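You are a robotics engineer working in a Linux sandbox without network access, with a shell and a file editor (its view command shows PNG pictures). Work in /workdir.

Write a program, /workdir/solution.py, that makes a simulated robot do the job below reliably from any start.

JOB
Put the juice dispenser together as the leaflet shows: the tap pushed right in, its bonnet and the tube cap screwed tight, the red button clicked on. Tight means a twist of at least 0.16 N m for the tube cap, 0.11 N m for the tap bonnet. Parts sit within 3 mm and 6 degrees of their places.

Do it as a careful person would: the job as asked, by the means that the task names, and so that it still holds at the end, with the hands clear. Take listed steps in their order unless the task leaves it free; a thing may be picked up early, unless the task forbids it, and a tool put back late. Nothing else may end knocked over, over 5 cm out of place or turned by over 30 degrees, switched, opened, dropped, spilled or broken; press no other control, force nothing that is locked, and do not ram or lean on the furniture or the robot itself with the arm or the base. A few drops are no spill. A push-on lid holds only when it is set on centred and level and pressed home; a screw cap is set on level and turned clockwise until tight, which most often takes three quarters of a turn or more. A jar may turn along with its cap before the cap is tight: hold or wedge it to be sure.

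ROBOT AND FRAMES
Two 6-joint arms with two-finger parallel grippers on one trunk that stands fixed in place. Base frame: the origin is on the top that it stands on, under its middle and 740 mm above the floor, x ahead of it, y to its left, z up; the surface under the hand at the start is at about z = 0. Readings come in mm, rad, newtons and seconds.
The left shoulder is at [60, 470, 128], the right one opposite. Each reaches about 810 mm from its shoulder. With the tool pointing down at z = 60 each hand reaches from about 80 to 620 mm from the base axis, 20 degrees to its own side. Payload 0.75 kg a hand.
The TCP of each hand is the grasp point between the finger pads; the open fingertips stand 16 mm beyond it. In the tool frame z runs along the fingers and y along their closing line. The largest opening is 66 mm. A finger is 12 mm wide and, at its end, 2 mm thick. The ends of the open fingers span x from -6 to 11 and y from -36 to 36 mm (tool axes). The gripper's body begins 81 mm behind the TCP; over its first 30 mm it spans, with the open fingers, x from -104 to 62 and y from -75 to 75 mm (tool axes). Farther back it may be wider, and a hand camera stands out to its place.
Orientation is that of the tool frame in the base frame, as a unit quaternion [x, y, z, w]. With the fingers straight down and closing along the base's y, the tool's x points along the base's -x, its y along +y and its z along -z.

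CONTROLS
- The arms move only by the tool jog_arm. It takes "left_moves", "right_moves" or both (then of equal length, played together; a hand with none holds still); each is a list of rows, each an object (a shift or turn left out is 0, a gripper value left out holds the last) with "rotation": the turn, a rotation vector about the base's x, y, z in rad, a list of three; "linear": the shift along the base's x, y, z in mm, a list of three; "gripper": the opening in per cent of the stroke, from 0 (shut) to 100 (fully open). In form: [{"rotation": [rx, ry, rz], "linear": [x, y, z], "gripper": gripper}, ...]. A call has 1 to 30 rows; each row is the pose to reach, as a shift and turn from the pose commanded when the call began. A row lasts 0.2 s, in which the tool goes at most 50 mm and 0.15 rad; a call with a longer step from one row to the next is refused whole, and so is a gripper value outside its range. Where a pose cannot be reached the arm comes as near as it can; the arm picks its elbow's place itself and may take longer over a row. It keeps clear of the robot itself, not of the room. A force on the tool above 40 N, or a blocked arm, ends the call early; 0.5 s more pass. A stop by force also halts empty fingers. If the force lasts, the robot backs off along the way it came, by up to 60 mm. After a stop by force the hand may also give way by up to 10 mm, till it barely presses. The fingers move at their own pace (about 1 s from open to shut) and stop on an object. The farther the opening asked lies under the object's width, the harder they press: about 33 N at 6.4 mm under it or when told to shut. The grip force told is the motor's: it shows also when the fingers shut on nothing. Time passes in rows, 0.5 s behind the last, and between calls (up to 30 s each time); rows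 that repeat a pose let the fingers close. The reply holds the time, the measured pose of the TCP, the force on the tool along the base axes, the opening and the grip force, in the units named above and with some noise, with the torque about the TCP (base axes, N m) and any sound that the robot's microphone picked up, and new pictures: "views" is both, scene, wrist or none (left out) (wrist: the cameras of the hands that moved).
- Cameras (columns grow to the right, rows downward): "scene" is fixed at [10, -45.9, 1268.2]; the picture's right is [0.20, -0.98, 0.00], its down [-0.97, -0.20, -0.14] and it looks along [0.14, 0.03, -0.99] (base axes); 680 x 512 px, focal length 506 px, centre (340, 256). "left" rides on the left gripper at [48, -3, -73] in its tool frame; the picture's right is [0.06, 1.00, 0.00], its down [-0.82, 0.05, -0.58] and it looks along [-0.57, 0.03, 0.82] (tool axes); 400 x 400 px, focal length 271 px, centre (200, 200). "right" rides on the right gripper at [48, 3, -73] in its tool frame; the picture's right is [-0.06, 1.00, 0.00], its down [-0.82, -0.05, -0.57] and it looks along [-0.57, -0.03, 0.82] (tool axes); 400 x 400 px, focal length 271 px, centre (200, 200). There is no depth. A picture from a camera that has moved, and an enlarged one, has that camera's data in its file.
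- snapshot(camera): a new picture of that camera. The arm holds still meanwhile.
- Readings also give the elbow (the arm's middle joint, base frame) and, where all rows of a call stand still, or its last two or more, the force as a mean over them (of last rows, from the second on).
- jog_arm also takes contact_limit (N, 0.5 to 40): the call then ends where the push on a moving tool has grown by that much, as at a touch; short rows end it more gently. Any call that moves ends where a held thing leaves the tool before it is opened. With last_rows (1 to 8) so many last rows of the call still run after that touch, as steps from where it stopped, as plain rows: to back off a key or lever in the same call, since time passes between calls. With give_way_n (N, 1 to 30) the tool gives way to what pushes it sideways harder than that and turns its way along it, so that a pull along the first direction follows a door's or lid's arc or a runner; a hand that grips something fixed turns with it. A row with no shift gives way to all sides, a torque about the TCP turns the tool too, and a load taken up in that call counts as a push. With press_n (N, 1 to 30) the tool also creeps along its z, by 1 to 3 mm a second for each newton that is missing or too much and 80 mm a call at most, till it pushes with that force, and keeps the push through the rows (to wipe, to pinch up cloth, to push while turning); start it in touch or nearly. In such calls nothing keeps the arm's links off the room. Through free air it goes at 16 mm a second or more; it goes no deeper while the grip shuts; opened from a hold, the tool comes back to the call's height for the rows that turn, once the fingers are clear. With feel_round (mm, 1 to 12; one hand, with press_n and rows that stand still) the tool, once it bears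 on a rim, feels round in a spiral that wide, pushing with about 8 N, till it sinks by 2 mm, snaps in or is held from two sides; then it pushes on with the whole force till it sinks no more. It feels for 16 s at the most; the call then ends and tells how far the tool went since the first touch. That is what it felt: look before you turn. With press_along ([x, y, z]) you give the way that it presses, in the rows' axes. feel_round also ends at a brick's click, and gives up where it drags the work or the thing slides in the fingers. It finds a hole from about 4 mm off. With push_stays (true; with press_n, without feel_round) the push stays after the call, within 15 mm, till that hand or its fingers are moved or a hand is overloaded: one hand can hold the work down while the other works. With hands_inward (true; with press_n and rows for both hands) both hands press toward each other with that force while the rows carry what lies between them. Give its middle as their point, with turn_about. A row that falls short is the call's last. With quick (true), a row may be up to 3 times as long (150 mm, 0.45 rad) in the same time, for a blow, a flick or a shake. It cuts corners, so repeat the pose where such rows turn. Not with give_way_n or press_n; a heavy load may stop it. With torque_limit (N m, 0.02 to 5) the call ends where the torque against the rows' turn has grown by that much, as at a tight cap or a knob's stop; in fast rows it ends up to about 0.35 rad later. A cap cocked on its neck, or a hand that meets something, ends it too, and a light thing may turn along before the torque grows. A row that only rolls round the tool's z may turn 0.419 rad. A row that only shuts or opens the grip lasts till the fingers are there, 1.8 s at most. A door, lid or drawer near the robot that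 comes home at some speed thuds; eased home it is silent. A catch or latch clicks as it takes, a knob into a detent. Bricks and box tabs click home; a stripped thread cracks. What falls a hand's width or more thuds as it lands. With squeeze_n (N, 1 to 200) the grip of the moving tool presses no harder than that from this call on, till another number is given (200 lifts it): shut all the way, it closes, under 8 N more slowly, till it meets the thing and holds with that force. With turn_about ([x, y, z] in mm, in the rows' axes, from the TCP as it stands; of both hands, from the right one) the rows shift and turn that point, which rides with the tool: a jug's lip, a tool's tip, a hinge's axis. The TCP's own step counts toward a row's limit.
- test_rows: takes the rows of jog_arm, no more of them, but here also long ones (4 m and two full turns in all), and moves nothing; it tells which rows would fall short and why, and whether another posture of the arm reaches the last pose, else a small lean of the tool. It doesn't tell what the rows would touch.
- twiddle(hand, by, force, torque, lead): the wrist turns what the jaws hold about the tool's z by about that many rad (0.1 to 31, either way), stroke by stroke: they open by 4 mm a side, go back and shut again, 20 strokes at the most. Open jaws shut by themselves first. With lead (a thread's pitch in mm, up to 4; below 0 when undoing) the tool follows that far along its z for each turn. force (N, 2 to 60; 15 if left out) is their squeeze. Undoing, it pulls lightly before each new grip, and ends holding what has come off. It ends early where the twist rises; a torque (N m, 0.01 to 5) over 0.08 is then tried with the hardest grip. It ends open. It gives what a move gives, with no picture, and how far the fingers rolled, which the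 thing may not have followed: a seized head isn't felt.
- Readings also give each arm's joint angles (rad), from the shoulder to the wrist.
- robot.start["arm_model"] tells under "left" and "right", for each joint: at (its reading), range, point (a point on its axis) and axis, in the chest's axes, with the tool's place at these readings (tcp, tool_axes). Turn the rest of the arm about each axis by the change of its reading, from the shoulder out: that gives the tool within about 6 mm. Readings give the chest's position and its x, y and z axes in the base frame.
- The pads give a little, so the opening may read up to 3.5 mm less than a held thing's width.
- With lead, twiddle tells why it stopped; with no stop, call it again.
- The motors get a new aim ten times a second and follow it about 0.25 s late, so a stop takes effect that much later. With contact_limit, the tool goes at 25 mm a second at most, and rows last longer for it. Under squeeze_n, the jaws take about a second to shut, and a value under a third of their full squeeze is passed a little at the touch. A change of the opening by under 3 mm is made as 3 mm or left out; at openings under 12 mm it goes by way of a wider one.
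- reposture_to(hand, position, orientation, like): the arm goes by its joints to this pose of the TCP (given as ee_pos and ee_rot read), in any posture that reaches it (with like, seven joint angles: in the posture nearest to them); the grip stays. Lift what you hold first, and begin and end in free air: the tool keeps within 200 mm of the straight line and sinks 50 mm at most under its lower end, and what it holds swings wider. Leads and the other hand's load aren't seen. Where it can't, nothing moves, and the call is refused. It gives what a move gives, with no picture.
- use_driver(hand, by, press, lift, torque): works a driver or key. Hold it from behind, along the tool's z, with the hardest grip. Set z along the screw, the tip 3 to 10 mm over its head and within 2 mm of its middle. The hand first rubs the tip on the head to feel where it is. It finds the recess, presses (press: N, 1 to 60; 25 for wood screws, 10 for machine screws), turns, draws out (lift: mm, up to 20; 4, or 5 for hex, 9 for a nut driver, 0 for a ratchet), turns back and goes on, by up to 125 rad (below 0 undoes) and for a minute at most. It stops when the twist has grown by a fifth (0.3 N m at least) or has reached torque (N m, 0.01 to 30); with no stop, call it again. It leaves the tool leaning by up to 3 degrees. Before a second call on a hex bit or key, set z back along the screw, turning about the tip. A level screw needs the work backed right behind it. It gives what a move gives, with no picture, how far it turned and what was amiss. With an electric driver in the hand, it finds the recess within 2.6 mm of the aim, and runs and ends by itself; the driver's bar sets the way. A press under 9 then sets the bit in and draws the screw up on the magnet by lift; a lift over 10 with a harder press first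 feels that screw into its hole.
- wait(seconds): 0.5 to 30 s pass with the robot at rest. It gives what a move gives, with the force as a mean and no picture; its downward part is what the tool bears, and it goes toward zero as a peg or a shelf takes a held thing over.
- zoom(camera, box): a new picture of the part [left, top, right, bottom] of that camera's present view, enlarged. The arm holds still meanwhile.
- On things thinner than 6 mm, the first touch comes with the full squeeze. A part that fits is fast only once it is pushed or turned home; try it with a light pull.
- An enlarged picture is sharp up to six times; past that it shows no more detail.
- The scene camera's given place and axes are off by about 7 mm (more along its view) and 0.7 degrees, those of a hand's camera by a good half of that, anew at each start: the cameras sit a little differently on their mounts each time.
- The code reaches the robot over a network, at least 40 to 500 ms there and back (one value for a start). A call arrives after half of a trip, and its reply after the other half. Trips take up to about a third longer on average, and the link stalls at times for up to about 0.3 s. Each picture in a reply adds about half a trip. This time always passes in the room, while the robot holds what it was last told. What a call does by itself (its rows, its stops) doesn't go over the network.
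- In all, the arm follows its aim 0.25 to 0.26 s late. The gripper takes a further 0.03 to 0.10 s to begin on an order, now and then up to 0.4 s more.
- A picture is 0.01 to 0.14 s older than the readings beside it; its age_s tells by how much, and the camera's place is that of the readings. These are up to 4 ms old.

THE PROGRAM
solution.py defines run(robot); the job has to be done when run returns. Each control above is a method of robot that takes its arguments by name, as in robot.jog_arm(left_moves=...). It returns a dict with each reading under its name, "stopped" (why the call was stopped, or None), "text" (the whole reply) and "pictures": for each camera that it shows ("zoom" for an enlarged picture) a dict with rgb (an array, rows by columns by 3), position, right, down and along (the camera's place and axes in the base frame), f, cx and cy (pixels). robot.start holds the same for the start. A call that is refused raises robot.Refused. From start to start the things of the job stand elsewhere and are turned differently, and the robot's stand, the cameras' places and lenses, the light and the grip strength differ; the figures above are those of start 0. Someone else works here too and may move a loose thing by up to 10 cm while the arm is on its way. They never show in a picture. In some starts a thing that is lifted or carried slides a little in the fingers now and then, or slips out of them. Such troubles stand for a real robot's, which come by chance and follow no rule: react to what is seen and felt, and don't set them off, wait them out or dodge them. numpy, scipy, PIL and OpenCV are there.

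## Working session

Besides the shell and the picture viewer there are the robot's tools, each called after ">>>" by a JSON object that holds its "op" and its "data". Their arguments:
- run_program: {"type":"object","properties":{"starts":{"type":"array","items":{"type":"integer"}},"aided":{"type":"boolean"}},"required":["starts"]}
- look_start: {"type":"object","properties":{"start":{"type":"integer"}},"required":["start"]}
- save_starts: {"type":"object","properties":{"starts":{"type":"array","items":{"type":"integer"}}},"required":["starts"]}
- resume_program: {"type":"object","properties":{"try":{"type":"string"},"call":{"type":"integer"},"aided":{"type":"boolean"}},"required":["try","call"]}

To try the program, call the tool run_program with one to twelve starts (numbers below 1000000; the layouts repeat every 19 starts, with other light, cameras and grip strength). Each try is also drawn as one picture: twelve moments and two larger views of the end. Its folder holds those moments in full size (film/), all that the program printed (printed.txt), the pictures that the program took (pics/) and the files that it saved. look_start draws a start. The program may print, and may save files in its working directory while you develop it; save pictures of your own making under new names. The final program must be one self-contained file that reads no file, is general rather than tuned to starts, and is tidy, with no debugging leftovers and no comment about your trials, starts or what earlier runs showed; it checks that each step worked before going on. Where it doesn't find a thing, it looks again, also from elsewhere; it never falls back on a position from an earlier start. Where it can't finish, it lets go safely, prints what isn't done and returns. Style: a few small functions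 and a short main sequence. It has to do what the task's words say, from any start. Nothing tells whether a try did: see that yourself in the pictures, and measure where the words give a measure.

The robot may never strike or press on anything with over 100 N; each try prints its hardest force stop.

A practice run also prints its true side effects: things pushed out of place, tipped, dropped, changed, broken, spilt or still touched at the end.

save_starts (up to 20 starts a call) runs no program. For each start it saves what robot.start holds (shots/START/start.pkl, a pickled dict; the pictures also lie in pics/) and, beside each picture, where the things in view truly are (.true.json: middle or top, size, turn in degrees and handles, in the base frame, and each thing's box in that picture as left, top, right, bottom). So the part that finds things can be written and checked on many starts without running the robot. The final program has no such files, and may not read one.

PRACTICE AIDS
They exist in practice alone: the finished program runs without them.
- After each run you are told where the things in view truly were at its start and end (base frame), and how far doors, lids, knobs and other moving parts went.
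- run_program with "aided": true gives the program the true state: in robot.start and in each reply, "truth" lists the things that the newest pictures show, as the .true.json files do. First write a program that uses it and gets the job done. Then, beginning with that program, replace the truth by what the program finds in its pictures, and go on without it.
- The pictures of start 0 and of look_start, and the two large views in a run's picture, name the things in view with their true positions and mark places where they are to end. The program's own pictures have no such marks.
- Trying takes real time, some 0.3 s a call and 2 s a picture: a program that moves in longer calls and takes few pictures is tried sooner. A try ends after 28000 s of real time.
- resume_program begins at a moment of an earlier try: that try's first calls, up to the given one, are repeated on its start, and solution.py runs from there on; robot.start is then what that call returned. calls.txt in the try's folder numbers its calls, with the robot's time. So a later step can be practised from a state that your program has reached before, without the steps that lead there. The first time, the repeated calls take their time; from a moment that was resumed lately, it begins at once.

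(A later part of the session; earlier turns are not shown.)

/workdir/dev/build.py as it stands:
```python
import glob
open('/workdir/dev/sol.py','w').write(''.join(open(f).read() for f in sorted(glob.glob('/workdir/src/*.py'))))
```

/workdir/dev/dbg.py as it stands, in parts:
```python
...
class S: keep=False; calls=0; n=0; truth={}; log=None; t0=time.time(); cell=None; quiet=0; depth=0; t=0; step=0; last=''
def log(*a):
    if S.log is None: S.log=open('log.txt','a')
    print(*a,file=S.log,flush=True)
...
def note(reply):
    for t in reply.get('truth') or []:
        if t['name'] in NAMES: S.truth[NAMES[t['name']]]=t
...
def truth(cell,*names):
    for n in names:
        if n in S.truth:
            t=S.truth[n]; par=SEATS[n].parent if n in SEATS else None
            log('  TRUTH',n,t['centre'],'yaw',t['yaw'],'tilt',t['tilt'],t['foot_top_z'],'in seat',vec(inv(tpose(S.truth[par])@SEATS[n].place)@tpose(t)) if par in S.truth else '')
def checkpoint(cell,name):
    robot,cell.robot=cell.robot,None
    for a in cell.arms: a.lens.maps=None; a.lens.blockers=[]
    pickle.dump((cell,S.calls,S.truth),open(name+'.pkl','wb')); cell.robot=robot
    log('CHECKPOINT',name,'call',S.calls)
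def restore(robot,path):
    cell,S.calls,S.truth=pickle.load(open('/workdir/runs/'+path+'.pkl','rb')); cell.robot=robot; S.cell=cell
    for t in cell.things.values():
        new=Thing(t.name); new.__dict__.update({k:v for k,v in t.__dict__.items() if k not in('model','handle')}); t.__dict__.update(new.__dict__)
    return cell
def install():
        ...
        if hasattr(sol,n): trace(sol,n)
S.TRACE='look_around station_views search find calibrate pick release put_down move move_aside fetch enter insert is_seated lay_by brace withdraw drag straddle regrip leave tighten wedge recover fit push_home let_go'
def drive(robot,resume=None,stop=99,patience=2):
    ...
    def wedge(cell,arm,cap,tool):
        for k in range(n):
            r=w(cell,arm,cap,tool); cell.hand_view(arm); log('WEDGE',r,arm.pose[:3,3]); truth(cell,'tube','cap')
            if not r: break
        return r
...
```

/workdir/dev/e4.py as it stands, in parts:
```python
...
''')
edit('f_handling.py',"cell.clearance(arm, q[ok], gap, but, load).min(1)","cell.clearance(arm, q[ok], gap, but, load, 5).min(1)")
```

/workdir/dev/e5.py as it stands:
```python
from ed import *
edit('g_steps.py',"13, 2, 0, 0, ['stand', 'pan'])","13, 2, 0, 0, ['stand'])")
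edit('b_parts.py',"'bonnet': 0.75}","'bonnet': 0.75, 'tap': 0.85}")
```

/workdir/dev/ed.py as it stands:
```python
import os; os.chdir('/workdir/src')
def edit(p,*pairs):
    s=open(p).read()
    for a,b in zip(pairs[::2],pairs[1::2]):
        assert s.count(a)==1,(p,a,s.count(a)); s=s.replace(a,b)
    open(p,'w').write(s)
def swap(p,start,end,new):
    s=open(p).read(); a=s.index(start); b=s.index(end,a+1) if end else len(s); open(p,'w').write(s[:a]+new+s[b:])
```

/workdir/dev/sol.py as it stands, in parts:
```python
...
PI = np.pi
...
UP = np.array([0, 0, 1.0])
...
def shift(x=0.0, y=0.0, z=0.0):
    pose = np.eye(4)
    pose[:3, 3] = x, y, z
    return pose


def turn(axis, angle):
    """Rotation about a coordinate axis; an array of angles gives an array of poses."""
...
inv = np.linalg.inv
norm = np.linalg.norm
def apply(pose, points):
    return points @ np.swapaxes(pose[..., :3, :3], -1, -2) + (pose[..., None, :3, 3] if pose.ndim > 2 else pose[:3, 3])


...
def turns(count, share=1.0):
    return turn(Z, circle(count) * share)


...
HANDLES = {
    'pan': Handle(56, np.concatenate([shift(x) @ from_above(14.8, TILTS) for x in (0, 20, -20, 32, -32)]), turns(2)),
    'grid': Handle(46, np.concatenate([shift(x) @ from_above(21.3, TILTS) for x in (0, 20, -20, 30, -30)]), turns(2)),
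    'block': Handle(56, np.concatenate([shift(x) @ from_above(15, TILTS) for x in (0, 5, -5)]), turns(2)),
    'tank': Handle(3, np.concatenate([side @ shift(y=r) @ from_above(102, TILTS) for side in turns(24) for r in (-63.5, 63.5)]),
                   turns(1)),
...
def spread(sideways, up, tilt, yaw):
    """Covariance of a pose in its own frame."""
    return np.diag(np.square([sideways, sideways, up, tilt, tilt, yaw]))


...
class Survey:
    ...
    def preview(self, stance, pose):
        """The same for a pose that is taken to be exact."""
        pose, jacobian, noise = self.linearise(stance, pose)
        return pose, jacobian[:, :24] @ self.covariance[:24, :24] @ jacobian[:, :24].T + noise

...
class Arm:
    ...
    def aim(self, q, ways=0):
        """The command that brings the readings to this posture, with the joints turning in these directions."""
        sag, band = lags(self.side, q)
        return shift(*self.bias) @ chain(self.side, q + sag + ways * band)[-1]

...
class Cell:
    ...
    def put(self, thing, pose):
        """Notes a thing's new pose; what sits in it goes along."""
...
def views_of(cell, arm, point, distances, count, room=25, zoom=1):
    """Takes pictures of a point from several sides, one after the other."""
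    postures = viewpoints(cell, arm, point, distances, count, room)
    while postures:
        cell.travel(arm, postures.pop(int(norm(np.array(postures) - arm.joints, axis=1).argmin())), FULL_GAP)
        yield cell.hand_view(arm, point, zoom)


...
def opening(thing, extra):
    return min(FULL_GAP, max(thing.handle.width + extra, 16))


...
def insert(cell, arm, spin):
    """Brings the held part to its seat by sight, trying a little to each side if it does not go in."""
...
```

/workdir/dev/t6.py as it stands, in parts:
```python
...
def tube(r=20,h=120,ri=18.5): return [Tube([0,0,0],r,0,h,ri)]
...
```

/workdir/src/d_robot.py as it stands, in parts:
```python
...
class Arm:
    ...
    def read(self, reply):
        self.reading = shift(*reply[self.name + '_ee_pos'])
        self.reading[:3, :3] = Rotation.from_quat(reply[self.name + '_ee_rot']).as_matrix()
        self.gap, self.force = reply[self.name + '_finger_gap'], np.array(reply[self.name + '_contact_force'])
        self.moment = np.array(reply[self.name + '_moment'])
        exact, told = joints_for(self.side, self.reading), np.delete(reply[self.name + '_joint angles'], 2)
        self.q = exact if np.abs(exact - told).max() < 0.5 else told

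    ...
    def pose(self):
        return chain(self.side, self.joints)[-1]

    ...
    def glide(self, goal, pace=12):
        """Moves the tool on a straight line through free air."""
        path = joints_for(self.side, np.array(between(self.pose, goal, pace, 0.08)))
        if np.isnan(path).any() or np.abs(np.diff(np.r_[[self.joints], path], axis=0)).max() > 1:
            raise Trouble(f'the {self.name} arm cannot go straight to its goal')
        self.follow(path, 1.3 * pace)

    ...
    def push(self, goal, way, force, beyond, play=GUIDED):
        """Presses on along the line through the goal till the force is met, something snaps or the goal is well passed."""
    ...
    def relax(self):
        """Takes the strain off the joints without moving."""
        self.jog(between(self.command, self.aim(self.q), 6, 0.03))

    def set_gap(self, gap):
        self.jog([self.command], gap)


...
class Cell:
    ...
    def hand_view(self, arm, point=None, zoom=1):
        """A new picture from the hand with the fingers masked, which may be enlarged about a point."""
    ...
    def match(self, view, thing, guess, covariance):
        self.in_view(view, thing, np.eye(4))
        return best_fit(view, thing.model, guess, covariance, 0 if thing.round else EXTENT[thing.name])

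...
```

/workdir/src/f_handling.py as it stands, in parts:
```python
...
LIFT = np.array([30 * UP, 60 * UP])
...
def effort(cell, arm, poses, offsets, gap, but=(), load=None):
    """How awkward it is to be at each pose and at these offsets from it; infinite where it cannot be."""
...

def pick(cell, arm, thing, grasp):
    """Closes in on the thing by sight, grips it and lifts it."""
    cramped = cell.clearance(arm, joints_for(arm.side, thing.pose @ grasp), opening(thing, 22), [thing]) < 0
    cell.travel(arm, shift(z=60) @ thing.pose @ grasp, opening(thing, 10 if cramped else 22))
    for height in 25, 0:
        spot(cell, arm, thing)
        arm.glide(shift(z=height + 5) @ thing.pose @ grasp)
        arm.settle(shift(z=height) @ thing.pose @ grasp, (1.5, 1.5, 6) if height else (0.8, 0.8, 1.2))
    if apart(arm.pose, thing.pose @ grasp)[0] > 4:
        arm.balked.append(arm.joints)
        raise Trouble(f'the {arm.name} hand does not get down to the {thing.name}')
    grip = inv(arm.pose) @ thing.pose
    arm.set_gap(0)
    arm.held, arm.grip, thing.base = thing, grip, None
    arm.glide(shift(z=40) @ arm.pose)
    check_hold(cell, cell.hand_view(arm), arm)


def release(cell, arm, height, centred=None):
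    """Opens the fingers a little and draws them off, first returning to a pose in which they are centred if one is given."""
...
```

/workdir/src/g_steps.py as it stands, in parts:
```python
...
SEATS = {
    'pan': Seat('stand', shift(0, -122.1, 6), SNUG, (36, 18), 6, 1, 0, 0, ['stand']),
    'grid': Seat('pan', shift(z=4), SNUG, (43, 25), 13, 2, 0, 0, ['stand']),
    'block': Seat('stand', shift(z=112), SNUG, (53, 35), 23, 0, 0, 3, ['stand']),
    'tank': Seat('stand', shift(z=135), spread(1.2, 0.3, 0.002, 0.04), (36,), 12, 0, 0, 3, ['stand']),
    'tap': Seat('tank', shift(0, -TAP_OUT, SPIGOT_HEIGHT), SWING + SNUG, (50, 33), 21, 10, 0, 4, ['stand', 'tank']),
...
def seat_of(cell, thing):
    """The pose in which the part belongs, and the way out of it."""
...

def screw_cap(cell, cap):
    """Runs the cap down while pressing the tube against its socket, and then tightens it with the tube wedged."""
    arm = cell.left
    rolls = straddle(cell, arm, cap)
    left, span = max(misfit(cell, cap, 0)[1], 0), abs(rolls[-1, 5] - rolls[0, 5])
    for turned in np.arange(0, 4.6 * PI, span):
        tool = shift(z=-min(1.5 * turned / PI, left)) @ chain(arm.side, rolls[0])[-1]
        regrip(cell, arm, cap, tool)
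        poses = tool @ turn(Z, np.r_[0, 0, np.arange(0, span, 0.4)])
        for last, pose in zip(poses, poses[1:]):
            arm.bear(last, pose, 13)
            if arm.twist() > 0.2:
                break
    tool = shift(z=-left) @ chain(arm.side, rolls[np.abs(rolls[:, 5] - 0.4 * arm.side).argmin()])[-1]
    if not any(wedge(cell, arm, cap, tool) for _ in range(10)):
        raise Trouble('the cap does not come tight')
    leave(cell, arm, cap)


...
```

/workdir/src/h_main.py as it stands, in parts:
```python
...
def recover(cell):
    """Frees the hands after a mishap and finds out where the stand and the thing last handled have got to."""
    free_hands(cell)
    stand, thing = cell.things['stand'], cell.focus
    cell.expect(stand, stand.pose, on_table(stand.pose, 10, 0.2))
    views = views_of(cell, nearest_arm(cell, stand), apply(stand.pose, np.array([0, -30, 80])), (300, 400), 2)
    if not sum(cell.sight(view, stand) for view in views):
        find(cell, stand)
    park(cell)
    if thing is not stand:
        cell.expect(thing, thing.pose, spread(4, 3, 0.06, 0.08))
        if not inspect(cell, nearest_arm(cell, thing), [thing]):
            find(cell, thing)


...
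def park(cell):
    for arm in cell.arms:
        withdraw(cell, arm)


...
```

```bash
cd /workdir/dev; ./sm 080 20; grep -h -A2 "WEDGE" ../runs/080*/log.txt | grep -v "^--" | sed 's/  */ /g' | paste - - - | sed 's/in seat[^]]*\]//g' | cut -c1-190; grep -h -A1 DROPPED ../runs/080*/log.txt
```

```text
## 080_start102 END #1510 t3051 real 3155
 1   s1 XXXX pick raised: the grid is not properly in the hand 
 1   s1 XXXX put_down raised: the grid is not properly in the hand 
 1   s12 XXXX leave raised: the cap is not right down 
 1   s12 XXXX straddle raised: the cap does not show 
 3   s12 XXXX find raised: the cap is nowhere to be seen 
## 080_start103 END #1429 t2720 real 3005
 1   s0   !! #70 STOP: stopped in row 5 (left hand): the held thing left the tool; the commanded pose is now the measu
 1   s0 XXXX pick raised: stopped in row 5 (left hand): the held thing left the tool; the commanded pose is now the measured one 
 1   s0 XXXX drag raised: the stand is not where it was 
 1   s0 enter False
 2   s9 enter False
## 080_start105 END #1386 t3361 real 3600
 1   s5 XXXX pick raised: the tap is not where it was 
 1   s6 XXXX pick raised: the plunger is not properly in the hand 
 2   s6 XXXX pick raised: the plunger is not where it was 
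## 080_start108 END #1360 t2646 real 2948
 1   s1 XXXX fit raised: the grid does not sit in its place 
 1   s6 XXXX pick raised: the plunger is not properly in the hand 
WEDGE True [191.8 62.4 265.9]	 TRUTH tube [192.0, 55.0, 199.0] yaw 130.0 tilt 1 [139.0, 260.0] 	 TRUTH cap [191.0, 56.0, 256.0] yaw -51.0 tilt 1 [247.0, 264.0] 
WEDGE True [191.7 62.3 267.2]	 TRUTH tube [192.0, 55.0, 199.0] yaw 120.0 tilt 0 [139.0, 259.0] 	 TRUTH cap [192.0, 55.0, 255.0] yaw -62.0 tilt 1 [247.0, 264.0] 
WEDGE True [192. 62.2 266.1]	 TRUTH tube [192.0, 55.0, 199.0] yaw 107.0 tilt 1 [139.0, 260.0] 	 TRUTH cap [192.0, 56.0, 255.0] yaw -80.0 tilt 1 [247.0, 264.0] 
WEDGE True [257.7 66.4 265.1]	 TRUTH tube [256.0, 65.0, 199.0] yaw 55.0 tilt 1 [139.0, 260.0] 	 TRUTH cap [256.0, 66.0, 256.0] yaw 102.0 tilt 1 [247.0, 264.0] 
WEDGE True [257.9 66.6 267. ]	 TRUTH tube [256.0, 65.0, 199.0] yaw 54.0 tilt 0 [139.0, 259.0] 	 TRUTH cap [256.0, 65.0, 255.0] yaw 100.0 tilt 0 [247.0, 263.0] 
WEDGE True [257.9 66.2 268.2]	 TRUTH tube [256.0, 65.0, 199.0] yaw 54.0 tilt 0 [139.0, 259.0] 	 TRUTH cap [256.0, 65.0, 255.0] yaw 98.0 tilt 0 [247.0, 263.0] 
WEDGE True [252.2 68.7 266.7]	 TRUTH tube [252.0, 70.0, 199.0] yaw -168.0 tilt 1 [139.0, 259.0] 	 TRUTH cap [251.0, 70.0, 255.0] yaw 33.0 tilt 1 [247.0, 264.0] 
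WEDGE True [252.1 68.7 267.8]	 TRUTH tube [252.0, 69.0, 199.0] yaw -172.0 tilt 1 [139.0, 259.0] 	 TRUTH cap [252.0, 69.0, 255.0] yaw 28.0 tilt 1 [247.0, 264.0] 
WEDGE True [252. 68.6 266.6]	 TRUTH tube [252.0, 70.0, 199.0] yaw -172.0 tilt 0 [139.0, 259.0] 	 TRUTH cap [252.0, 69.0, 255.0] yaw 22.0 tilt 0 [247.0, 263.0] 
WEDGE True [197. 59.3 266.5]	 TRUTH tube [201.0, 58.0, 199.0] yaw -141.0 tilt 0 [139.0, 259.0] 	 TRUTH cap [201.0, 58.0, 255.0] yaw 47.0 tilt 0 [247.0, 263.0] 
WEDGE True [197.7 59.4 265.5]	 TRUTH tube [201.0, 58.0, 199.0] yaw -143.0 tilt 1 [139.0, 260.0] 	 TRUTH cap [202.0, 58.0, 255.0] yaw 39.0 tilt 1 [247.0, 264.0] 
WEDGE True [197.1 59.6 268.1]	 TRUTH tube [201.0, 58.0, 199.0] yaw -145.0 tilt 1 [139.0, 260.0] 	 TRUTH cap [202.0, 58.0, 255.0] yaw 37.0 tilt 1 [247.0, 264.0] 
DROPPED
  TRUTH plunger [222.0, -577.0, 6.0] yaw 98.0 tilt 90 [-2.0, 15.0] in seat [ 642.6   35.  -167.    -0.    -0.  -177. ]
--
DROPPED
  TRUTH plunger [247.0, -324.0, 28.0] yaw 108.0 tilt 90 [20.0, 36.0] in seat [-382.9   68.3 -145.     0.     0.    19. ]
```

```bash
cd /workdir/dev; ./lg 080_start102 "> leave left cap" "XXXX" all | cut -c1-150 | head -24; grep -B8 "> leave left cap" ../runs/080_start102/log.txt | cut -c1-140; grep -n "^ *1[0-9][0-9][0-9]" ../runs/080_start102/calls.txt | head -0; sed -n 2,3p ../runs/080_start102/calls.txt | cut -c1-300
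```

```text
> leave left cap #1139 t2285
 . #1140 t2287 jog_ l 2 [192.1 63.3 267.1] F [-3. 6. -7.] M [-0.18, -0.13, 0.02] gap 46.4 lead 5 
 . #1141 t2288 jog_ l 1 g58 [191.9 63.5 267.8] F [-0. 1. -2.] M [0.1, -0.04, -0.01] gap 57.6 lead 12 
 . #1142 t2290 jog_ l 4 [192.3 64.6 292.1] F [-3. 8. -6.] M [-0.1, -0.1, 0.03] gap 57.6 lead 13 
 . follow err [-0.4 -1.1 0.7] bias [-1.3 -1.5 3.5]
-> is_seated left cap #1142 t2290
 . #1143 t2292 jog_ l 4 g66 [181.8 97.3 373.5] F [1. 0. -4.] M [-0.13, -0.02, -0.01] gap 65.5 lead 79 
 . follow err [-0.6 -1.1 -0.1] bias [-1.6 -2.1 3.4]
 . #1144 zoom left
 fit 206 rest FAIL l tube score 0.28 n 83 sur 1.1 moved [1.2 0.7 0.6 -0.2 0.1 0. ] vs truth [-16.7 1.7 -2.5 0.6 0. 20. ]
 fit 207 rest FAIL l cap score 0.13 n 155 sur 3.8 moved [-0.5 -6.5 -3.4 1.1 0.6 -0. ] vs truth [-38.5 4.7 -3.5 -1.1 1.2 20. ]
 . #1145 t2299 jog_ l 30 g66 [110. 141. 368.4] F [-1. -5. 4.] M [0.14, 0.09, 0.07] gap 65.5 lead 87 
 . #1146 t2301 jog_ l 5 g66 [95.1 145.3 368.5] F [-2. -4. 3.] M [0.13, 0.09, 0.08] gap 65.5 lead 16 
 . follow err [-0.6 0.4 -2.5] bias [-2.1 -1.8 2.2]
 . #1147 zoom left
 fit 208 rest FAIL l tube score 0.20 n 97 sur 1.7 moved [-1.7 -0.1 -1.5 -0.8 -0.5 0. ] vs truth [-18.8 3.7 -4.6 0.8 0.8 20. ]
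 fit 209 rest FAIL l cap score 0.13 n 122 sur 3.2 moved [-4. -4.6 -1.4 0.5 -0.3 0.1] vs truth [-34.5 4.1 -1.5 -0.1 1. 20. ]
 . #1148 t2309 jog_ l 30 g66 [132.7 174.5 311. ] F [0. -4. 4.] M [0.14, -0.03, 0.05] gap 65.5 lead 65 
 . #1149 t2316 jog_ l 30 g66 [159.1 183.8 349.5] F [0. -2. 2.] M [0.05, -0.07, 0.0] gap 65.5 lead 54 
 . #1150 t2318 jog_ l 8 g66 [172.6 189. 370.4] F [2. -3. 3.] M [0.14, 0.01, -0.02] gap 65.5 lead 23 
 . follow err [1.6 -0.3 -2. ] bias [-1.4 -2.1 1.2]
 . #1151 zoom left
 fit 210 rest FAIL l tube score 0.15 n 95 sur 1.1 moved [0.4 0.9 -0. -0.8 0.3 0. ] vs truth [-16.9 2.5 -3.1 1.2 0.1 20. ]
 fit 211 rest FAIL l cap score 0.20 n 119 sur 2.1 moved [3.3 -1.7 -0.4 1.1 -0.6 -0. ] vs truth [-40.5 -1.1 -0.5 -0. 1.6 20. ]
   . #1136 t2282 jog_ l 3  [187.5  74.7 267. ] F [-2.  8.  1.] M [0.1, -0.07, 0.01] gap 46.4 lead 8 
   . #1137 t2283 jog_ l 3  [189.6  68.6 266.7] F [-2.  5.  2.] M [0.12, 0.02, -0.06] gap 46.4 lead 8 
   . #1138 t2285 jog_ l 3  [192.   62.2 266.1] F [-2.  7.  4.] M [0.07, -0.02, -0.01] gap 46.4 lead 7 
   . #1139 snapshot left
WEDGE True [192.   62.2 266.1]
  TRUTH tube [192.0, 55.0, 199.0] yaw 107.0 tilt 1 [139.0, 260.0] in seat [-0.3  0.7  0.   0.   0.  23. ]
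  TRUTH cap [192.0, 56.0, 255.0] yaw -80.0 tilt 1 [247.0, 264.0] in seat [  1.   -0.3   0.    0.    0.  173. ]
< wedge True
> leave left cap #1139 t2285 real 2568
2 6.6 s jog_arm
3 8.9 s jog_arm
```

```bash
cd /workdir/runs/080_start102; ls pics | grep png | tail -100 | grep -E "^1(0[4-9]|1[0-4])"; grep -n "snapshot" log.txt | awk -F'#' '{print $2}' | awk '$1>980&&$1<1150'; ls pics | wc -l; ls pics | tail -3
```

```text
1077 snapshot left
1107 snapshot left
1139 snapshot left
606
993_right.png
999_right.json
999_right.png
```

```bash
cd /workdir/runs/080_start102; python3 - <<'EOF'
import glob,cv2,numpy as np,json
fs=sorted(glob.glob('pics/*.png'),key=lambda f:int(f[5:].split('_')[0]))
calls=[l.split() for l in open('calls.txt') if l.split()[-1] in('snapshot','zoom')]
print(len(fs),len(calls),fs[:5],fs[-3:])
fs=fs[3:]
k=[i for i,c in enumerate(calls) if c[0] in('1077','1107','1139','1144','1147','1151')]
print([fs[i] for i in k])
ims=[cv2.resize(cv2.imread(fs[i]),(400,400)) for i in k]
cv2.imwrite('/workdir/pics/a.png',np.vstack([np.hstack(ims[:3]),np.hstack(ims[3:])]))
EOF
```

```text
303 300 ['pics/000_scene.png', 'pics/000_left.png', 'pics/000_right.png', 'pics/005_left.png', 'pics/008_left.png'] ['pics/1573_right.png', 'pics/1575_right.png', 'pics/1577_right.png']
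['pics/1143_left.png', 'pics/1173_left.png', 'pics/1206_left.png', 'pics/1211_zoom.png', 'pics/1214_zoom.png', 'pics/1218_zoom.png']
```

View /workdir/pics/a.png

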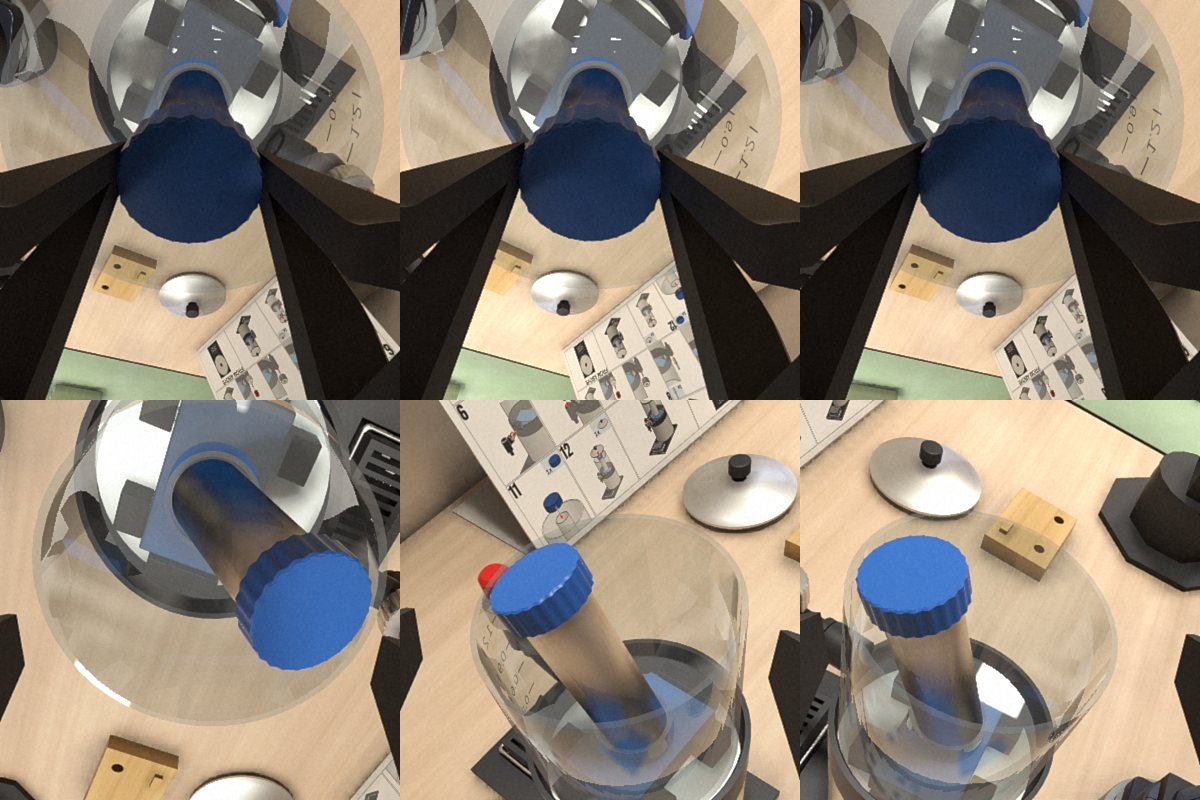

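```bash
cd /workdir/dev; cat > ../solution.py <<'EOF'
import sys; sys.path.insert(0,'/workdir/dev')
from dbg import *
def run(robot):
    install(); cell=restore(robot,'080_start102/ck12'); note(robot.start); arm=cell.left; cap=cell.things['cap']
    for a in cell.arms: a.read(robot.start); a.command=a.aim(a.q)
    arm.command=shift(z=-4)@arm.command
    def look(tag):
        v=cell.hand_view(arm); log(tag,arm.pose[:3,3],'x',arm.pose[:3,0],'gap',arm.gap); truth(cell,'tube','cap'); log('   cap in tool',apply(inv(arm.pose),np.array(S.truth['cap']['centre'])))
    look('start'); arm.relax(); look('relaxed'); arm.set_gap(opening(cap,9)); look('opened'); arm.glide(shift(z=25)@arm.pose); look('lifted')
EOF
```

```text
(no output)
```

>>> {"op": "resume_program", "data": {"try": "080_start102", "call": 1139, "aided": true}}

```text
start 102: the program ran to its end; ended at 2292 s after 7 calls; force stops 0; side effects: none; picture: runs/081_start102/film.png
truly, at the start (base frame, mm): dispenser stand middle [285.0, -23.0, 74.0], turned 87.0 degrees; drip pan middle [302.0, 157.0, 8.0], turned -53.0 degrees; drip grid middle [153.0, 356.0, 11.0], turned -97.0 degrees; cooling block middle [79.0, 166.0, 11.0], turned -172.0 degrees; juice tank middle [363.0, 329.0, 60.0], turned -54.0 degrees; tap body middle [44.0, -154.0, 12.0], turned 56.0 degrees; valve plunger middle [205.0, -348.0, 35.0], turned -93.0 degrees; ice tube middle [483.0, -41.0, 60.0], turned 28.0 degrees; tank lid middle [368.0, -323.0, 24.0], turned 78.0 degrees; tap bonnet middle [167.0, -177.0, 8.0], turned -76.0 degrees; tap button middle [244.0, -478.0, 8.0], turned 111.0 degrees; tube cap middle [359.0, -176.0, 8.0], turned -59.0 degrees; tap holder middle [227.0, -314.0, 14.0],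 turned -93.0 degrees; leaflet middle [575.0, -320.0, 133.0], turned -92.0 degrees
truly, at the end (base frame, mm): dispenser stand middle [236.0, 57.0, 74.0], turned 90.0 degrees; drip pan middle [314.0, 57.0, 14.0], turned -90.0 degrees; drip grid middle [315.0, 56.0, 21.0], turned 90.0 degrees; cooling block middle [192.0, 57.0, 123.0], turned -90.0 degrees; juice tank middle [204.0, 54.0, 195.0], turned 84.0 degrees; tap body middle [293.0, 44.0, 150.0], turned 84.0 degrees; ice tube middle [193.0, 55.0, 199.0], turned 108.0 degrees; tank lid middle [368.0, -323.0, 24.0], turned 78.0 degrees; tap button middle [316.0, 42.0, 196.0], turned 22.0 degrees; tube cap middle [193.0, 55.0, 255.0], turned -80.0 degrees
```

```bash
cd /workdir/dev; cut -c1-150 ../runs/081*/log.txt; ./lg 080_start102 "=== STEP 12" "regrip" | cut -c1-150; for r in 102 103 105 108; do ./lg 080_start$r "> wedge" "> is_seated" all | grep -o "gap [0-9.]*\|> wedge\|> tighten\|> leave" | sed 's/gap //' | uniq | tr '\n' ' '; echo; done
```

```text
   . #969 snapshot left
start [191.9  62.4 266. ] x [-0.4  0.9 -0. ] gap 46.4
  TRUTH tube [192.0, 55.0, 199.0] yaw 107.0 tilt 1 [139.0, 260.0] in seat [-0.3  0.7  0.   0.   0.  23. ]
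  TRUTH cap [192.0, 56.0, 255.0] yaw -80.0 tilt 1 [247.0, 264.0] in seat [  1.   -0.3   0.    0.    0.  173. ]
   cap in tool [-5.9 -2.4 11. ]
   . #970 t2287 jog_ l 1  [192.1  61.8 266.1] F [-3.  6.  0.] M [-0.22, -0.07, 0.03] gap 46.4 lead 8 
   . #971 snapshot left
relaxed [192.1  61.8 266.1] x [-0.4  0.9  0. ] gap 46.4
  TRUTH tube [192.0, 55.0, 199.0] yaw 108.0 tilt 0 [139.0, 259.0] in seat [-0.3  0.7  0.   0.   0.  24. ]
  TRUTH cap [192.0, 55.0, 255.0] yaw -80.0 tilt 1 [247.0, 264.0] in seat [  0.   0.   0.   0.   0. 172.]
   cap in tool [-6.2 -2.8 11.1]
   . #972 t2289 jog_ l 1 g58 [191.9  62.1 264.2] F [-2.  8. -5.] M [-0.14, -0.07, 0.01] gap 57.6 lead 13 
   . #973 snapshot left
opened [191.9  62.1 264.2] x [-0.4  0.9  0. ] gap 57.6
  TRUTH tube [193.0, 55.0, 199.0] yaw 108.0 tilt 0 [139.0, 259.0] in seat [-0.2 -0.3  0.   0.   0.  24. ]
  TRUTH cap [193.0, 55.0, 255.0] yaw -80.0 tilt 0 [247.0, 263.0] in seat [ -0.   0.   0.   0.   0. 172.]
   cap in tool [-7.1 -1.8  9.1]
   . #974 t2291 jog_ l 4  [192.5  60.5 283.3] F [-3.  9. -5.] M [-0.09, -0.09, 0.05] gap 57.6 lead 7 
   . follow err [-0.6  1.6  5.9] bias [-2.2 -0.4  4.5]
   . #975 snapshot left
lifted [192.5  60.5 283.3] x [-0.4  0.9  0. ] gap 57.6
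  TRUTH tube [193.0, 55.0, 199.0] yaw 108.0 tilt 0 [139.0, 259.0] in seat [-0.2 -0.3  0.   0.   0.  24. ]
  TRUTH cap [193.0, 55.0, 255.0] yaw -80.0 tilt 0 [247.0, 263.0] in seat [ -0.   0.   0.   0.   0. 172.]
   cap in tool [-6.3 -1.9 28. ]
=== STEP 12 screw the cap tight #968 t1996
> straddle left cap #968 t1996
 fit 202 rest ok l tube score 0.90 n 54 sur 0.5 moved [0.3 -0.6 -0.1 0.2 -0.3 -0. ] vs truth [0.8 4.8 0.8 0. 0.1 0. ]
 fit 203 rest ok l cap score 0.67 n 115 sur 1.2 moved [-0.7 -0.3 1.1 1.1 -0. 0. ] vs truth [0.8 5.8 0.1 0. -0.4 0. ]
 fit 204 rest ok l tube score 0.85 n 44 sur 0.7 moved [0.2 -0.7 -0.1 0.3 -0.6 -0. ] vs truth [0.7 4.8 0.9 -0.2 0.3 0. ]
 fit 205 rest ok l cap score 0.65 n 127 sur 0.5 moved [-0.3 0.2 0.7 0.1 -0.4 0. ] vs truth [0.6 6.1 0.8 0.1 0. 0. ]
> wedge 47.9 58.0 46.8 46.4 > tighten 46.4 57.6 47.9 47.5 > tighten 47.5 57.6 46.4 > tighten 46.4 > leave 46.4 57.6 
> wedge 47.9 57.9 46.6 > tighten 46.6 57.6 47.9 > tighten 47.9 57.8 47.7 > tighten 47.7 > leave 47.7 57.8 
> wedge 47.0 58.0 47.5 > tighten 47.5 57.5 47.0 47.2 > tighten 47.2 57.2 47.5 > tighten 47.5 > leave 47.5 57.5 
> wedge 46.4 57.5 47.6 47.4 > tighten 47.4 57.5 47.4 47.3 > tighten 47.3 47.1 58.1 47.9 > tighten 47.8 47.9 47.8 > leave 47.8 57.8 
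```

```bash
cd /workdir/dev; cat > e1.py <<'EOF'
from ed import *
edit('f_handling.py',
'''def pick(cell, arm, thing, grasp):
    """Closes in on the thing by sight, grips it and lifts it."""
''','''def seize(cell, arm, thing, grasp):
    """Closes in on the thing by sight and grips it."""
''',
"""    arm.held, arm.grip, thing.base = thing, grip, None
""","""    arm.held, arm.grip, thing.base = thing, grip, None


def pick(cell, arm, thing, grasp):
    seize(cell, arm, thing, grasp)
""")
edit('g_steps.py',
'''def screw_cap(cell, cap):''','''def right_tube(cell, tube):
    """Looks whether the fitted tube has tipped against the tank's rim, and stands it up again if so."""
    arm, cap, foot = cell.left, cell.things['cap'], seat_of(cell, tube)[0]
    top = cap if norm(cap.pose[:2, 3] - foot[:2, 3]) < 50 else tube
    uprights = foot @ turns(24) @ (SEATS['cap'].place if top is cap else np.eye(4))
    leans = foot @ turns(24) @ shift(x=17) @ turn(Y, 0.35 if top is cap else 0.39) @ shift(x=-20) @ inv(foot) @ uprights[0]
    for view in views_of(cell, arm, apply(foot, 120 * UP), (190, 230), 1):
        guesses = [cell.survey.preview(view.stance, pose) for pose in (*leans, uprights[0])]
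        k = np.argmax([cell.match(view, top, guess, doubt + spread(3, 2, 0.03, 0.01)).score for guess, doubt in guesses])
        if k < len(leans):
            tube.pose, top.pose, top.handle = leans[k] @ inv(uprights[0]) @ foot, leans[k], HANDLES[top.name]
            grasps = np.concatenate([half @ top.handle.grasps for half in turns(2)])
            cost = sum(effort(cell, arm, pose @ grasps, LIFT, opening(top, 10), [tube, top]) + (pose @ grasps)[:, Z, Z]
                       for pose in (leans[k], uprights[k]))
            seize(cell, arm, top, grasps[cost.argmin()])
            arm.glide(shift(z=2) @ uprights[k] @ inv(arm.grip), 5)
            arm.push(uprights[k] @ inv(arm.grip), -UP, 8, 6)
            release(cell, arm, 31)
            tube.pose, top.pose, tube.base = foot, uprights[0], cell.things['tank']


def screw_cap(cell, cap):''')
edit('h_main.py',"""    park(cell)
    if thing is not stand:
""","""    park(cell)
    if cell.things['tube'].base and thing.name != 'lid':
        right_tube(cell, cell.things['tube'])
        park(cell)
    if thing is not stand:
""")
EOF
python3 e1.py; cd /workdir/dev; python3 build.py; sed -i "s/push_home let_go/push_home let_go right_tube/" dbg.py
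cat > ../solution.py <<'EOF'
import sys; sys.path.insert(0,'/workdir/dev')
from dbg import *
def run(robot):
    install(); S.keep=True; cell=restore(robot,'080_start102/ck12'); note(robot.start); arm=cell.left; cap=cell.things['cap']; tube=cell.things['tube']
    for a in cell.arms: a.read(robot.start); a.command=a.aim(a.q)
    arm.command=shift(0,-2,-10)@arm.command
    tool=shift(191.9,62.2,266.5)@turn(Z,np.arctan2(.9,-.4)-PI+.25)@turn(Y,PI)
    def look(tag):
        v=cell.hand_view(arm); log('LOOK',tag,arm.pose[:3,3],'x',arm.pose[:3,0],'gap',arm.gap,S.truth['cap']['centre'],S.truth['cap']['tilt']); return S.truth['cap']['tilt']>10
    for k in range(8):
        arm.relax(); arm.set_gap(opening(cap,9))
        if k%2: look('opened')
        arm.glide(shift(z=25)@arm.pose)
        if look('lifted'): break
        arm.glide(shift(z=3)@tool,5); sol.wedge(cell,arm,cap,tool)
    else:
        arm.relax(); arm.glide(shift(30,20,-2)@arm.pose,4); arm.set_gap(58); arm.glide(shift(z=30)@arm.pose); look('tipped')
    cell.put(cap,seat_of(cell,cap)[0]); cell.focus=cap
    sol.park(cell); checkpoint(cell,'ck12')
    sol.right_tube(cell,tube); look('righted')
EOF
```

```text
(no output)
```

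>>> {"op": "resume_program", "data": {"try": "080_start102", "call": 1139, "aided": true}}

```text
start 102: the program ran to its end; ended at 2327 s after 23 calls; force stops 0; side effects: none; picture: runs/082_start102/film.png
truly, at the start (base frame, mm): dispenser stand middle [285.0, -23.0, 74.0], turned 87.0 degrees; drip pan middle [302.0, 157.0, 8.0], turned -53.0 degrees; drip grid middle [153.0, 356.0, 11.0], turned -97.0 degrees; cooling block middle [79.0, 166.0, 11.0], turned -172.0 degrees; juice tank middle [363.0, 329.0, 60.0], turned -54.0 degrees; tap body middle [44.0, -154.0, 12.0], turned 56.0 degrees; valve plunger middle [205.0, -348.0, 35.0], turned -93.0 degrees; ice tube middle [483.0, -41.0, 60.0], turned 28.0 degrees; tank lid middle [368.0, -323.0, 24.0], turned 78.0 degrees; tap bonnet middle [167.0, -177.0, 8.0], turned -76.0 degrees; tap button middle [244.0, -478.0, 8.0], turned 111.0 degrees; tube cap middle [359.0, -176.0, 8.0], turned -59.0 degrees; tap holder middle [227.0, -314.0, 14.0], turned -93.0 degrees; leaflet middle [575.0, -320.0, 133.0], turned -92.0 degrees
truly, at the end (base frame, mm): dispenser stand middle [236.0, 57.0, 74.0], turned 90.0 degrees; drip grid middle [315.0, 56.0, 21.0], turned 90.0 degrees; cooling block middle [192.0, 57.0, 123.0], turned -90.0 degrees; juice tank middle [203.0, 56.0, 195.0], turned 83.0 degrees; tap body middle [291.0, 45.0, 150.0], turned 83.0 degrees; ice tube middle [192.0, 58.0, 199.0], turned 111.0 degrees; tank lid middle [368.0, -323.0, 24.0], turned 78.0 degrees; tap bonnet middle [314.0, 42.0, 174.0], turned 171.0 degrees; tap button middle [315.0, 42.0, 196.0], turned 22.0 degrees; tube cap middle [192.0, 58.0, 255.0], turned -76.0 degrees
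```

```bash
cd /workdir/dev; grep "LOOK\|XXXX\|fit \|< tighten" ../runs/082*/log.txt | cut -c1-150
```

```text
LOOK lifted [191.6  62.8 294. ] x [-0.4  0.9  0. ] gap 57.6 [226.0, 66.0, 256.0] 19
  fit 0 rest ok l cap score 0.57 n 108 sur 0.9 moved [-2.4 -1.3 -0.7 -1.4 -0.1  3.7] vs truth [-1.3  4.   0.2 18.7  6.6 19. ]
  fit 1 rest ok l cap score 0.57 n 137 sur 0.5 moved [-0.3  0.3  0.2  0.2 -0.1 -0.4] vs truth [-1.6  4.2  0.4 18.6  6.4 19. ]
LOOK righted [185.9  61.6 296. ] x [-0.9 -0.3 -0.5] gap 59.0 [192.0, 58.0, 255.0] 0
```

```bash
cd /workdir/dev; cat > ../solution.py <<'EOF'
import sys; sys.path.insert(0,'/workdir/dev')
from dbg import *
def run(robot):
    install(); S.keep=True; cell=restore(robot,'080_start102/ck12'); note(robot.start); arm=cell.left; cap=cell.things['cap']; tube=cell.things['tube']
    for a in cell.arms: a.read(robot.start); a.command=a.aim(a.q)
    arm.command=shift(0,-2,-10)@arm.command
    def look(tag):
        v=cell.hand_view(arm); log('LOOK',tag,arm.pose[:3,3],'gap',arm.gap,[(S.truth[n]['centre'],S.truth[n]['tilt'],S.truth[n]['yaw']) for n in('cap','tank')])
    arm.relax(); look('relaxed'); arm.set_gap(opening(cap,9)); look('opened')
    for k in range(4): arm.glide(shift(z=6)@arm.pose); look('up')
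EOF
```

```text
(no output)
```

>>> {"op": "resume_program", "data": {"try": "080_start102", "call": 1139, "aided": true}}

```text
start 102: the program ran to its end; ended at 2297 s after 12 calls; force stops 0; side effects: none; picture: runs/083_start102/film.png
truly, at the start (base frame, mm): dispenser stand middle [285.0, -23.0, 74.0], turned 87.0 degrees; drip pan middle [302.0, 157.0, 8.0], turned -53.0 degrees; drip grid middle [153.0, 356.0, 11.0], turned -97.0 degrees; cooling block middle [79.0, 166.0, 11.0], turned -172.0 degrees; juice tank middle [363.0, 329.0, 60.0], turned -54.0 degrees; tap body middle [44.0, -154.0, 12.0], turned 56.0 degrees; valve plunger middle [205.0, -348.0, 35.0], turned -93.0 degrees; ice tube middle [483.0, -41.0, 60.0], turned 28.0 degrees; tank lid middle [368.0, -323.0, 24.0], turned 78.0 degrees; tap bonnet middle [167.0, -177.0, 8.0], turned -76.0 degrees; tap button middle [244.0, -478.0, 8.0], turned 111.0 degrees; tube cap middle [359.0, -176.0, 8.0], turned -59.0 degrees; tap holder middle [227.0, -314.0, 14.0], turned -93.0 degrees; leaflet middle [575.0, -320.0, 133.0], turned -92.0 degrees
truly, at the end (base frame, mm): dispenser stand middle [236.0, 57.0, 74.0], turned 90.0 degrees; drip pan middle [314.0, 57.0, 14.0], turned -90.0 degrees; drip grid middle [315.0, 56.0, 21.0], turned 90.0 degrees; cooling block middle [192.0, 57.0, 123.0], turned -90.0 degrees; juice tank middle [204.0, 55.0, 195.0], turned 83.0 degrees; tap body middle [292.0, 44.0, 150.0], turned 83.0 degrees; ice tube middle [192.0, 56.0, 199.0], turned 108.0 degrees; tank lid middle [368.0, -323.0, 24.0], turned 78.0 degrees; tube cap middle [192.0, 56.0, 255.0], turned -80.0 degrees
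```

```bash
cd /workdir/dev; cat ../runs/083*/log.txt | cut -c1-150; head -8 ../runs/082*/log.txt | cut -c1-150
```

```text
   . #969 t2287 jog_ l 2  [191.8  62.9 269.2] F [-2.  7. -6.] M [-0.2, -0.09, 0.0] gap 46.4 lead 4 
   . #970 snapshot left
LOOK relaxed [191.8  62.9 269.2] gap 46.4 [([191.0, 56.0, 259.0], 1, -80.0), ([204.0, 55.0, 195.0], 0, 83.0)]
   . #971 t2288 jog_ l 1 g58 [191.7  62.9 268.9] F [-2.  8. -6.] M [-0.13, -0.09, -0.03] gap 57.6 lead 9 
   . #972 snapshot left
LOOK opened [191.7  62.9 268.9] gap 57.6 [([187.0, 54.0, 259.0], 3, -81.0), ([204.0, 55.0, 195.0], 0, 83.0)]
   . #973 t2290 jog_ l 2  [192.1  62.1 274.7] F [-3.  8. -6.] M [-0.1, -0.07, 0.05] gap 57.6 lead 4 
   . follow err [-0.3  0.9  0.2] bias [-2.1 -0.8  1.6]
   . #974 snapshot left
LOOK up [192.1  62.1 274.7] gap 57.6 [([187.0, 53.0, 264.0], 3, -80.0), ([204.0, 55.0, 195.0], 0, 83.0)]
   . #975 t2292 jog_ l 2  [192.3  61.7 280.4] F [-4.  9. -8.] M [-0.11, -0.08, 0.01] gap 57.6 lead 4 
   . follow err [-0.3  0.4  0.3] bias [-2.4 -0.7  1.8]
   . #976 snapshot left
LOOK up [192.3  61.7 280.4] gap 57.6 [([193.0, 57.0, 255.0], 0, -80.0), ([204.0, 55.0, 195.0], 0, 83.0)]
   . #977 t2294 jog_ l 2  [192.1  61.7 287.1] F [-4.  9. -6.] M [-0.11, -0.07, 0.02] gap 57.6 lead 4 
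   . follow err [ 0.2 -0.1 -0.7] bias [-2.4 -0.7  1.4]
   . #978 snapshot left
LOOK up [192.1  61.7 287.1] gap 57.6 [([192.0, 56.0, 255.0], 0, -80.0), ([204.0, 55.0, 195.0], 0, 83.0)]
   . #979 t2296 jog_ l 2  [192.   62.2 293.4] F [-3.  9. -6.] M [-0.11, -0.1, 0.03] gap 57.6 lead 4 
   . follow err [ 0.2 -0.4 -0.3] bias [-2.5 -1.   1.3]
   . #980 snapshot left
LOOK up [192.   62.2 293.4] gap 57.6 [([192.0, 56.0, 255.0], 0, -80.0), ([204.0, 55.0, 195.0], 0, 83.0)]
   . #969 t2287 jog_ l 2  [191.7  62.9 269.5] F [-3.  7. -6.] M [-0.19, -0.08, 0.0] gap 46.4 lead 4 
   . #970 t2288 jog_ l 1 g58 [191.7  62.9 269.1] F [-2.  8. -6.] M [-0.13, -0.09, -0.03] gap 57.6 lead 9 
   . #971 t2290 jog_ l 4  [191.6  62.8 294. ] F [-3.  8. -6.] M [-0.11, -0.08, 0.06] gap 57.6 lead 17 
   . follow err [0.2 0.1 0.1] bias [-1.8 -1.2  1.6]
   . #972 snapshot left
LOOK lifted [191.6  62.8 294. ] x [-0.4  0.9  0. ] gap 57.6 [226.0, 66.0, 256.0] 19
> withdraw left #972 t2290 real 2527
   . #973 t2291 jog_ l 1  [191.3  64.1 297.9] F [-4.  8. -7.] M [-0.1, -0.07, 0.03] gap 57.6 lead 5 
```

```bash
cd /workdir/dev; python3 - <<'EOF'
s=open('../solution.py').read()
s=s[:s.index("    arm.relax(); look")]+"""    arm.relax(); arm.set_gap(66); look('opened')
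    arm.glide(shift(z=-12)@arm.pose,6); look('down')
    for k in range(3): arm.glide(shift(z=10)@arm.pose); look('up')
"""
open('../solution.py','w').write(s)
EOF
```

```text
(no output)
```

>>> {"op": "resume_program", "data": {"try": "080_start102", "call": 1139, "aided": true}}

```text
start 102: the program ran to its end; ended at 2296 s after 11 calls; force stops 0; side effects: none; picture: runs/084_start102/film.png
truly, at the start (base frame, mm): dispenser stand middle [285.0, -23.0, 74.0], turned 87.0 degrees; drip pan middle [302.0, 157.0, 8.0], turned -53.0 degrees; drip grid middle [153.0, 356.0, 11.0], turned -97.0 degrees; cooling block middle [79.0, 166.0, 11.0], turned -172.0 degrees; juice tank middle [363.0, 329.0, 60.0], turned -54.0 degrees; tap body middle [44.0, -154.0, 12.0], turned 56.0 degrees; valve plunger middle [205.0, -348.0, 35.0], turned -93.0 degrees; ice tube middle [483.0, -41.0, 60.0], turned 28.0 degrees; tank lid middle [368.0, -323.0, 24.0], turned 78.0 degrees; tap bonnet middle [167.0, -177.0, 8.0], turned -76.0 degrees; tap button middle [244.0, -478.0, 8.0], turned 111.0 degrees; tube cap middle [359.0, -176.0, 8.0], turned -59.0 degrees; tap holder middle [227.0, -314.0, 14.0], turned -93.0 degrees; leaflet middle [575.0, -320.0, 133.0], turned -92.0 degrees
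truly, at the end (base frame, mm): dispenser stand middle [236.0, 57.0, 74.0], turned 90.0 degrees; drip pan middle [314.0, 57.0, 14.0], turned -90.0 degrees; drip grid middle [315.0, 56.0, 21.0], turned 90.0 degrees; cooling block middle [192.0, 57.0, 123.0], turned -90.0 degrees; juice tank middle [203.0, 55.0, 195.0], turned 83.0 degrees; tap body middle [292.0, 44.0, 150.0], turned 83.0 degrees; ice tube middle [192.0, 57.0, 199.0], turned 106.0 degrees; tank lid middle [368.0, -323.0, 24.0], turned 78.0 degrees; tube cap middle [192.0, 57.0, 255.0], turned -82.0 degrees
```

```bash
cd /workdir/dev; grep "LOOK\|jog" ../runs/084*/log.txt | cut -c1-120
```

```text
   . #969 t2286 jog_ l 2  [191.6  63.2 269.3] F [-2.  7. -6.] M [-0.15, -0.07, 0.01] gap 46.4 lead 4 
   . #970 t2288 jog_ l 1 g66 [191.7  63.1 268.9] F [-3.  7. -7.] M [-0.09, -0.09, 0.01] gap 65.5 lead 9 
LOOK opened [191.7  63.1 268.9] gap 65.5 [([183.0, 53.0, 260.0], 5, -81.0), ([203.0, 55.0, 195.0], 0, 83.0)]
   . #972 t2290 jog_ l 3  [191.6  63.7 263.6] F [ 2. -4.  4.] M [0.12, 0.02, 0.01] gap 65.5 lead 14 
LOOK down [191.6  63.7 263.6] gap 65.5 [([192.0, 57.0, 255.0], 0, -82.0), ([203.0, 55.0, 195.0], 0, 83.0)]
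   . #974 t2292 jog_ l 2  [192.   62.6 271.2] F [-2.  6. -3.] M [0.02, -0.06, 0.0] gap 65.5 lead 4 
LOOK up [192.   62.6 271.2] gap 65.5 [([192.0, 57.0, 255.0], 0, -82.0), ([203.0, 55.0, 195.0], 0, 83.0)]
   . #976 t2294 jog_ l 2  [192.3  61.4 280.1] F [-3.  9. -6.] M [-0.14, -0.06, 0.03] gap 65.5 lead 4 
LOOK up [192.3  61.4 280.1] gap 65.5 [([192.0, 57.0, 255.0], 0, -82.0), ([203.0, 55.0, 195.0], 0, 83.0)]
   . #978 t2295 jog_ l 2  [192.3  61.6 289.4] F [-4.  9. -6.] M [-0.12, -0.11, 0.06] gap 65.5 lead 4 
LOOK up [192.3  61.6 289.4] gap 65.5 [([192.0, 57.0, 255.0], 0, -82.0), ([203.0, 55.0, 195.0], 0, 83.0)]
```

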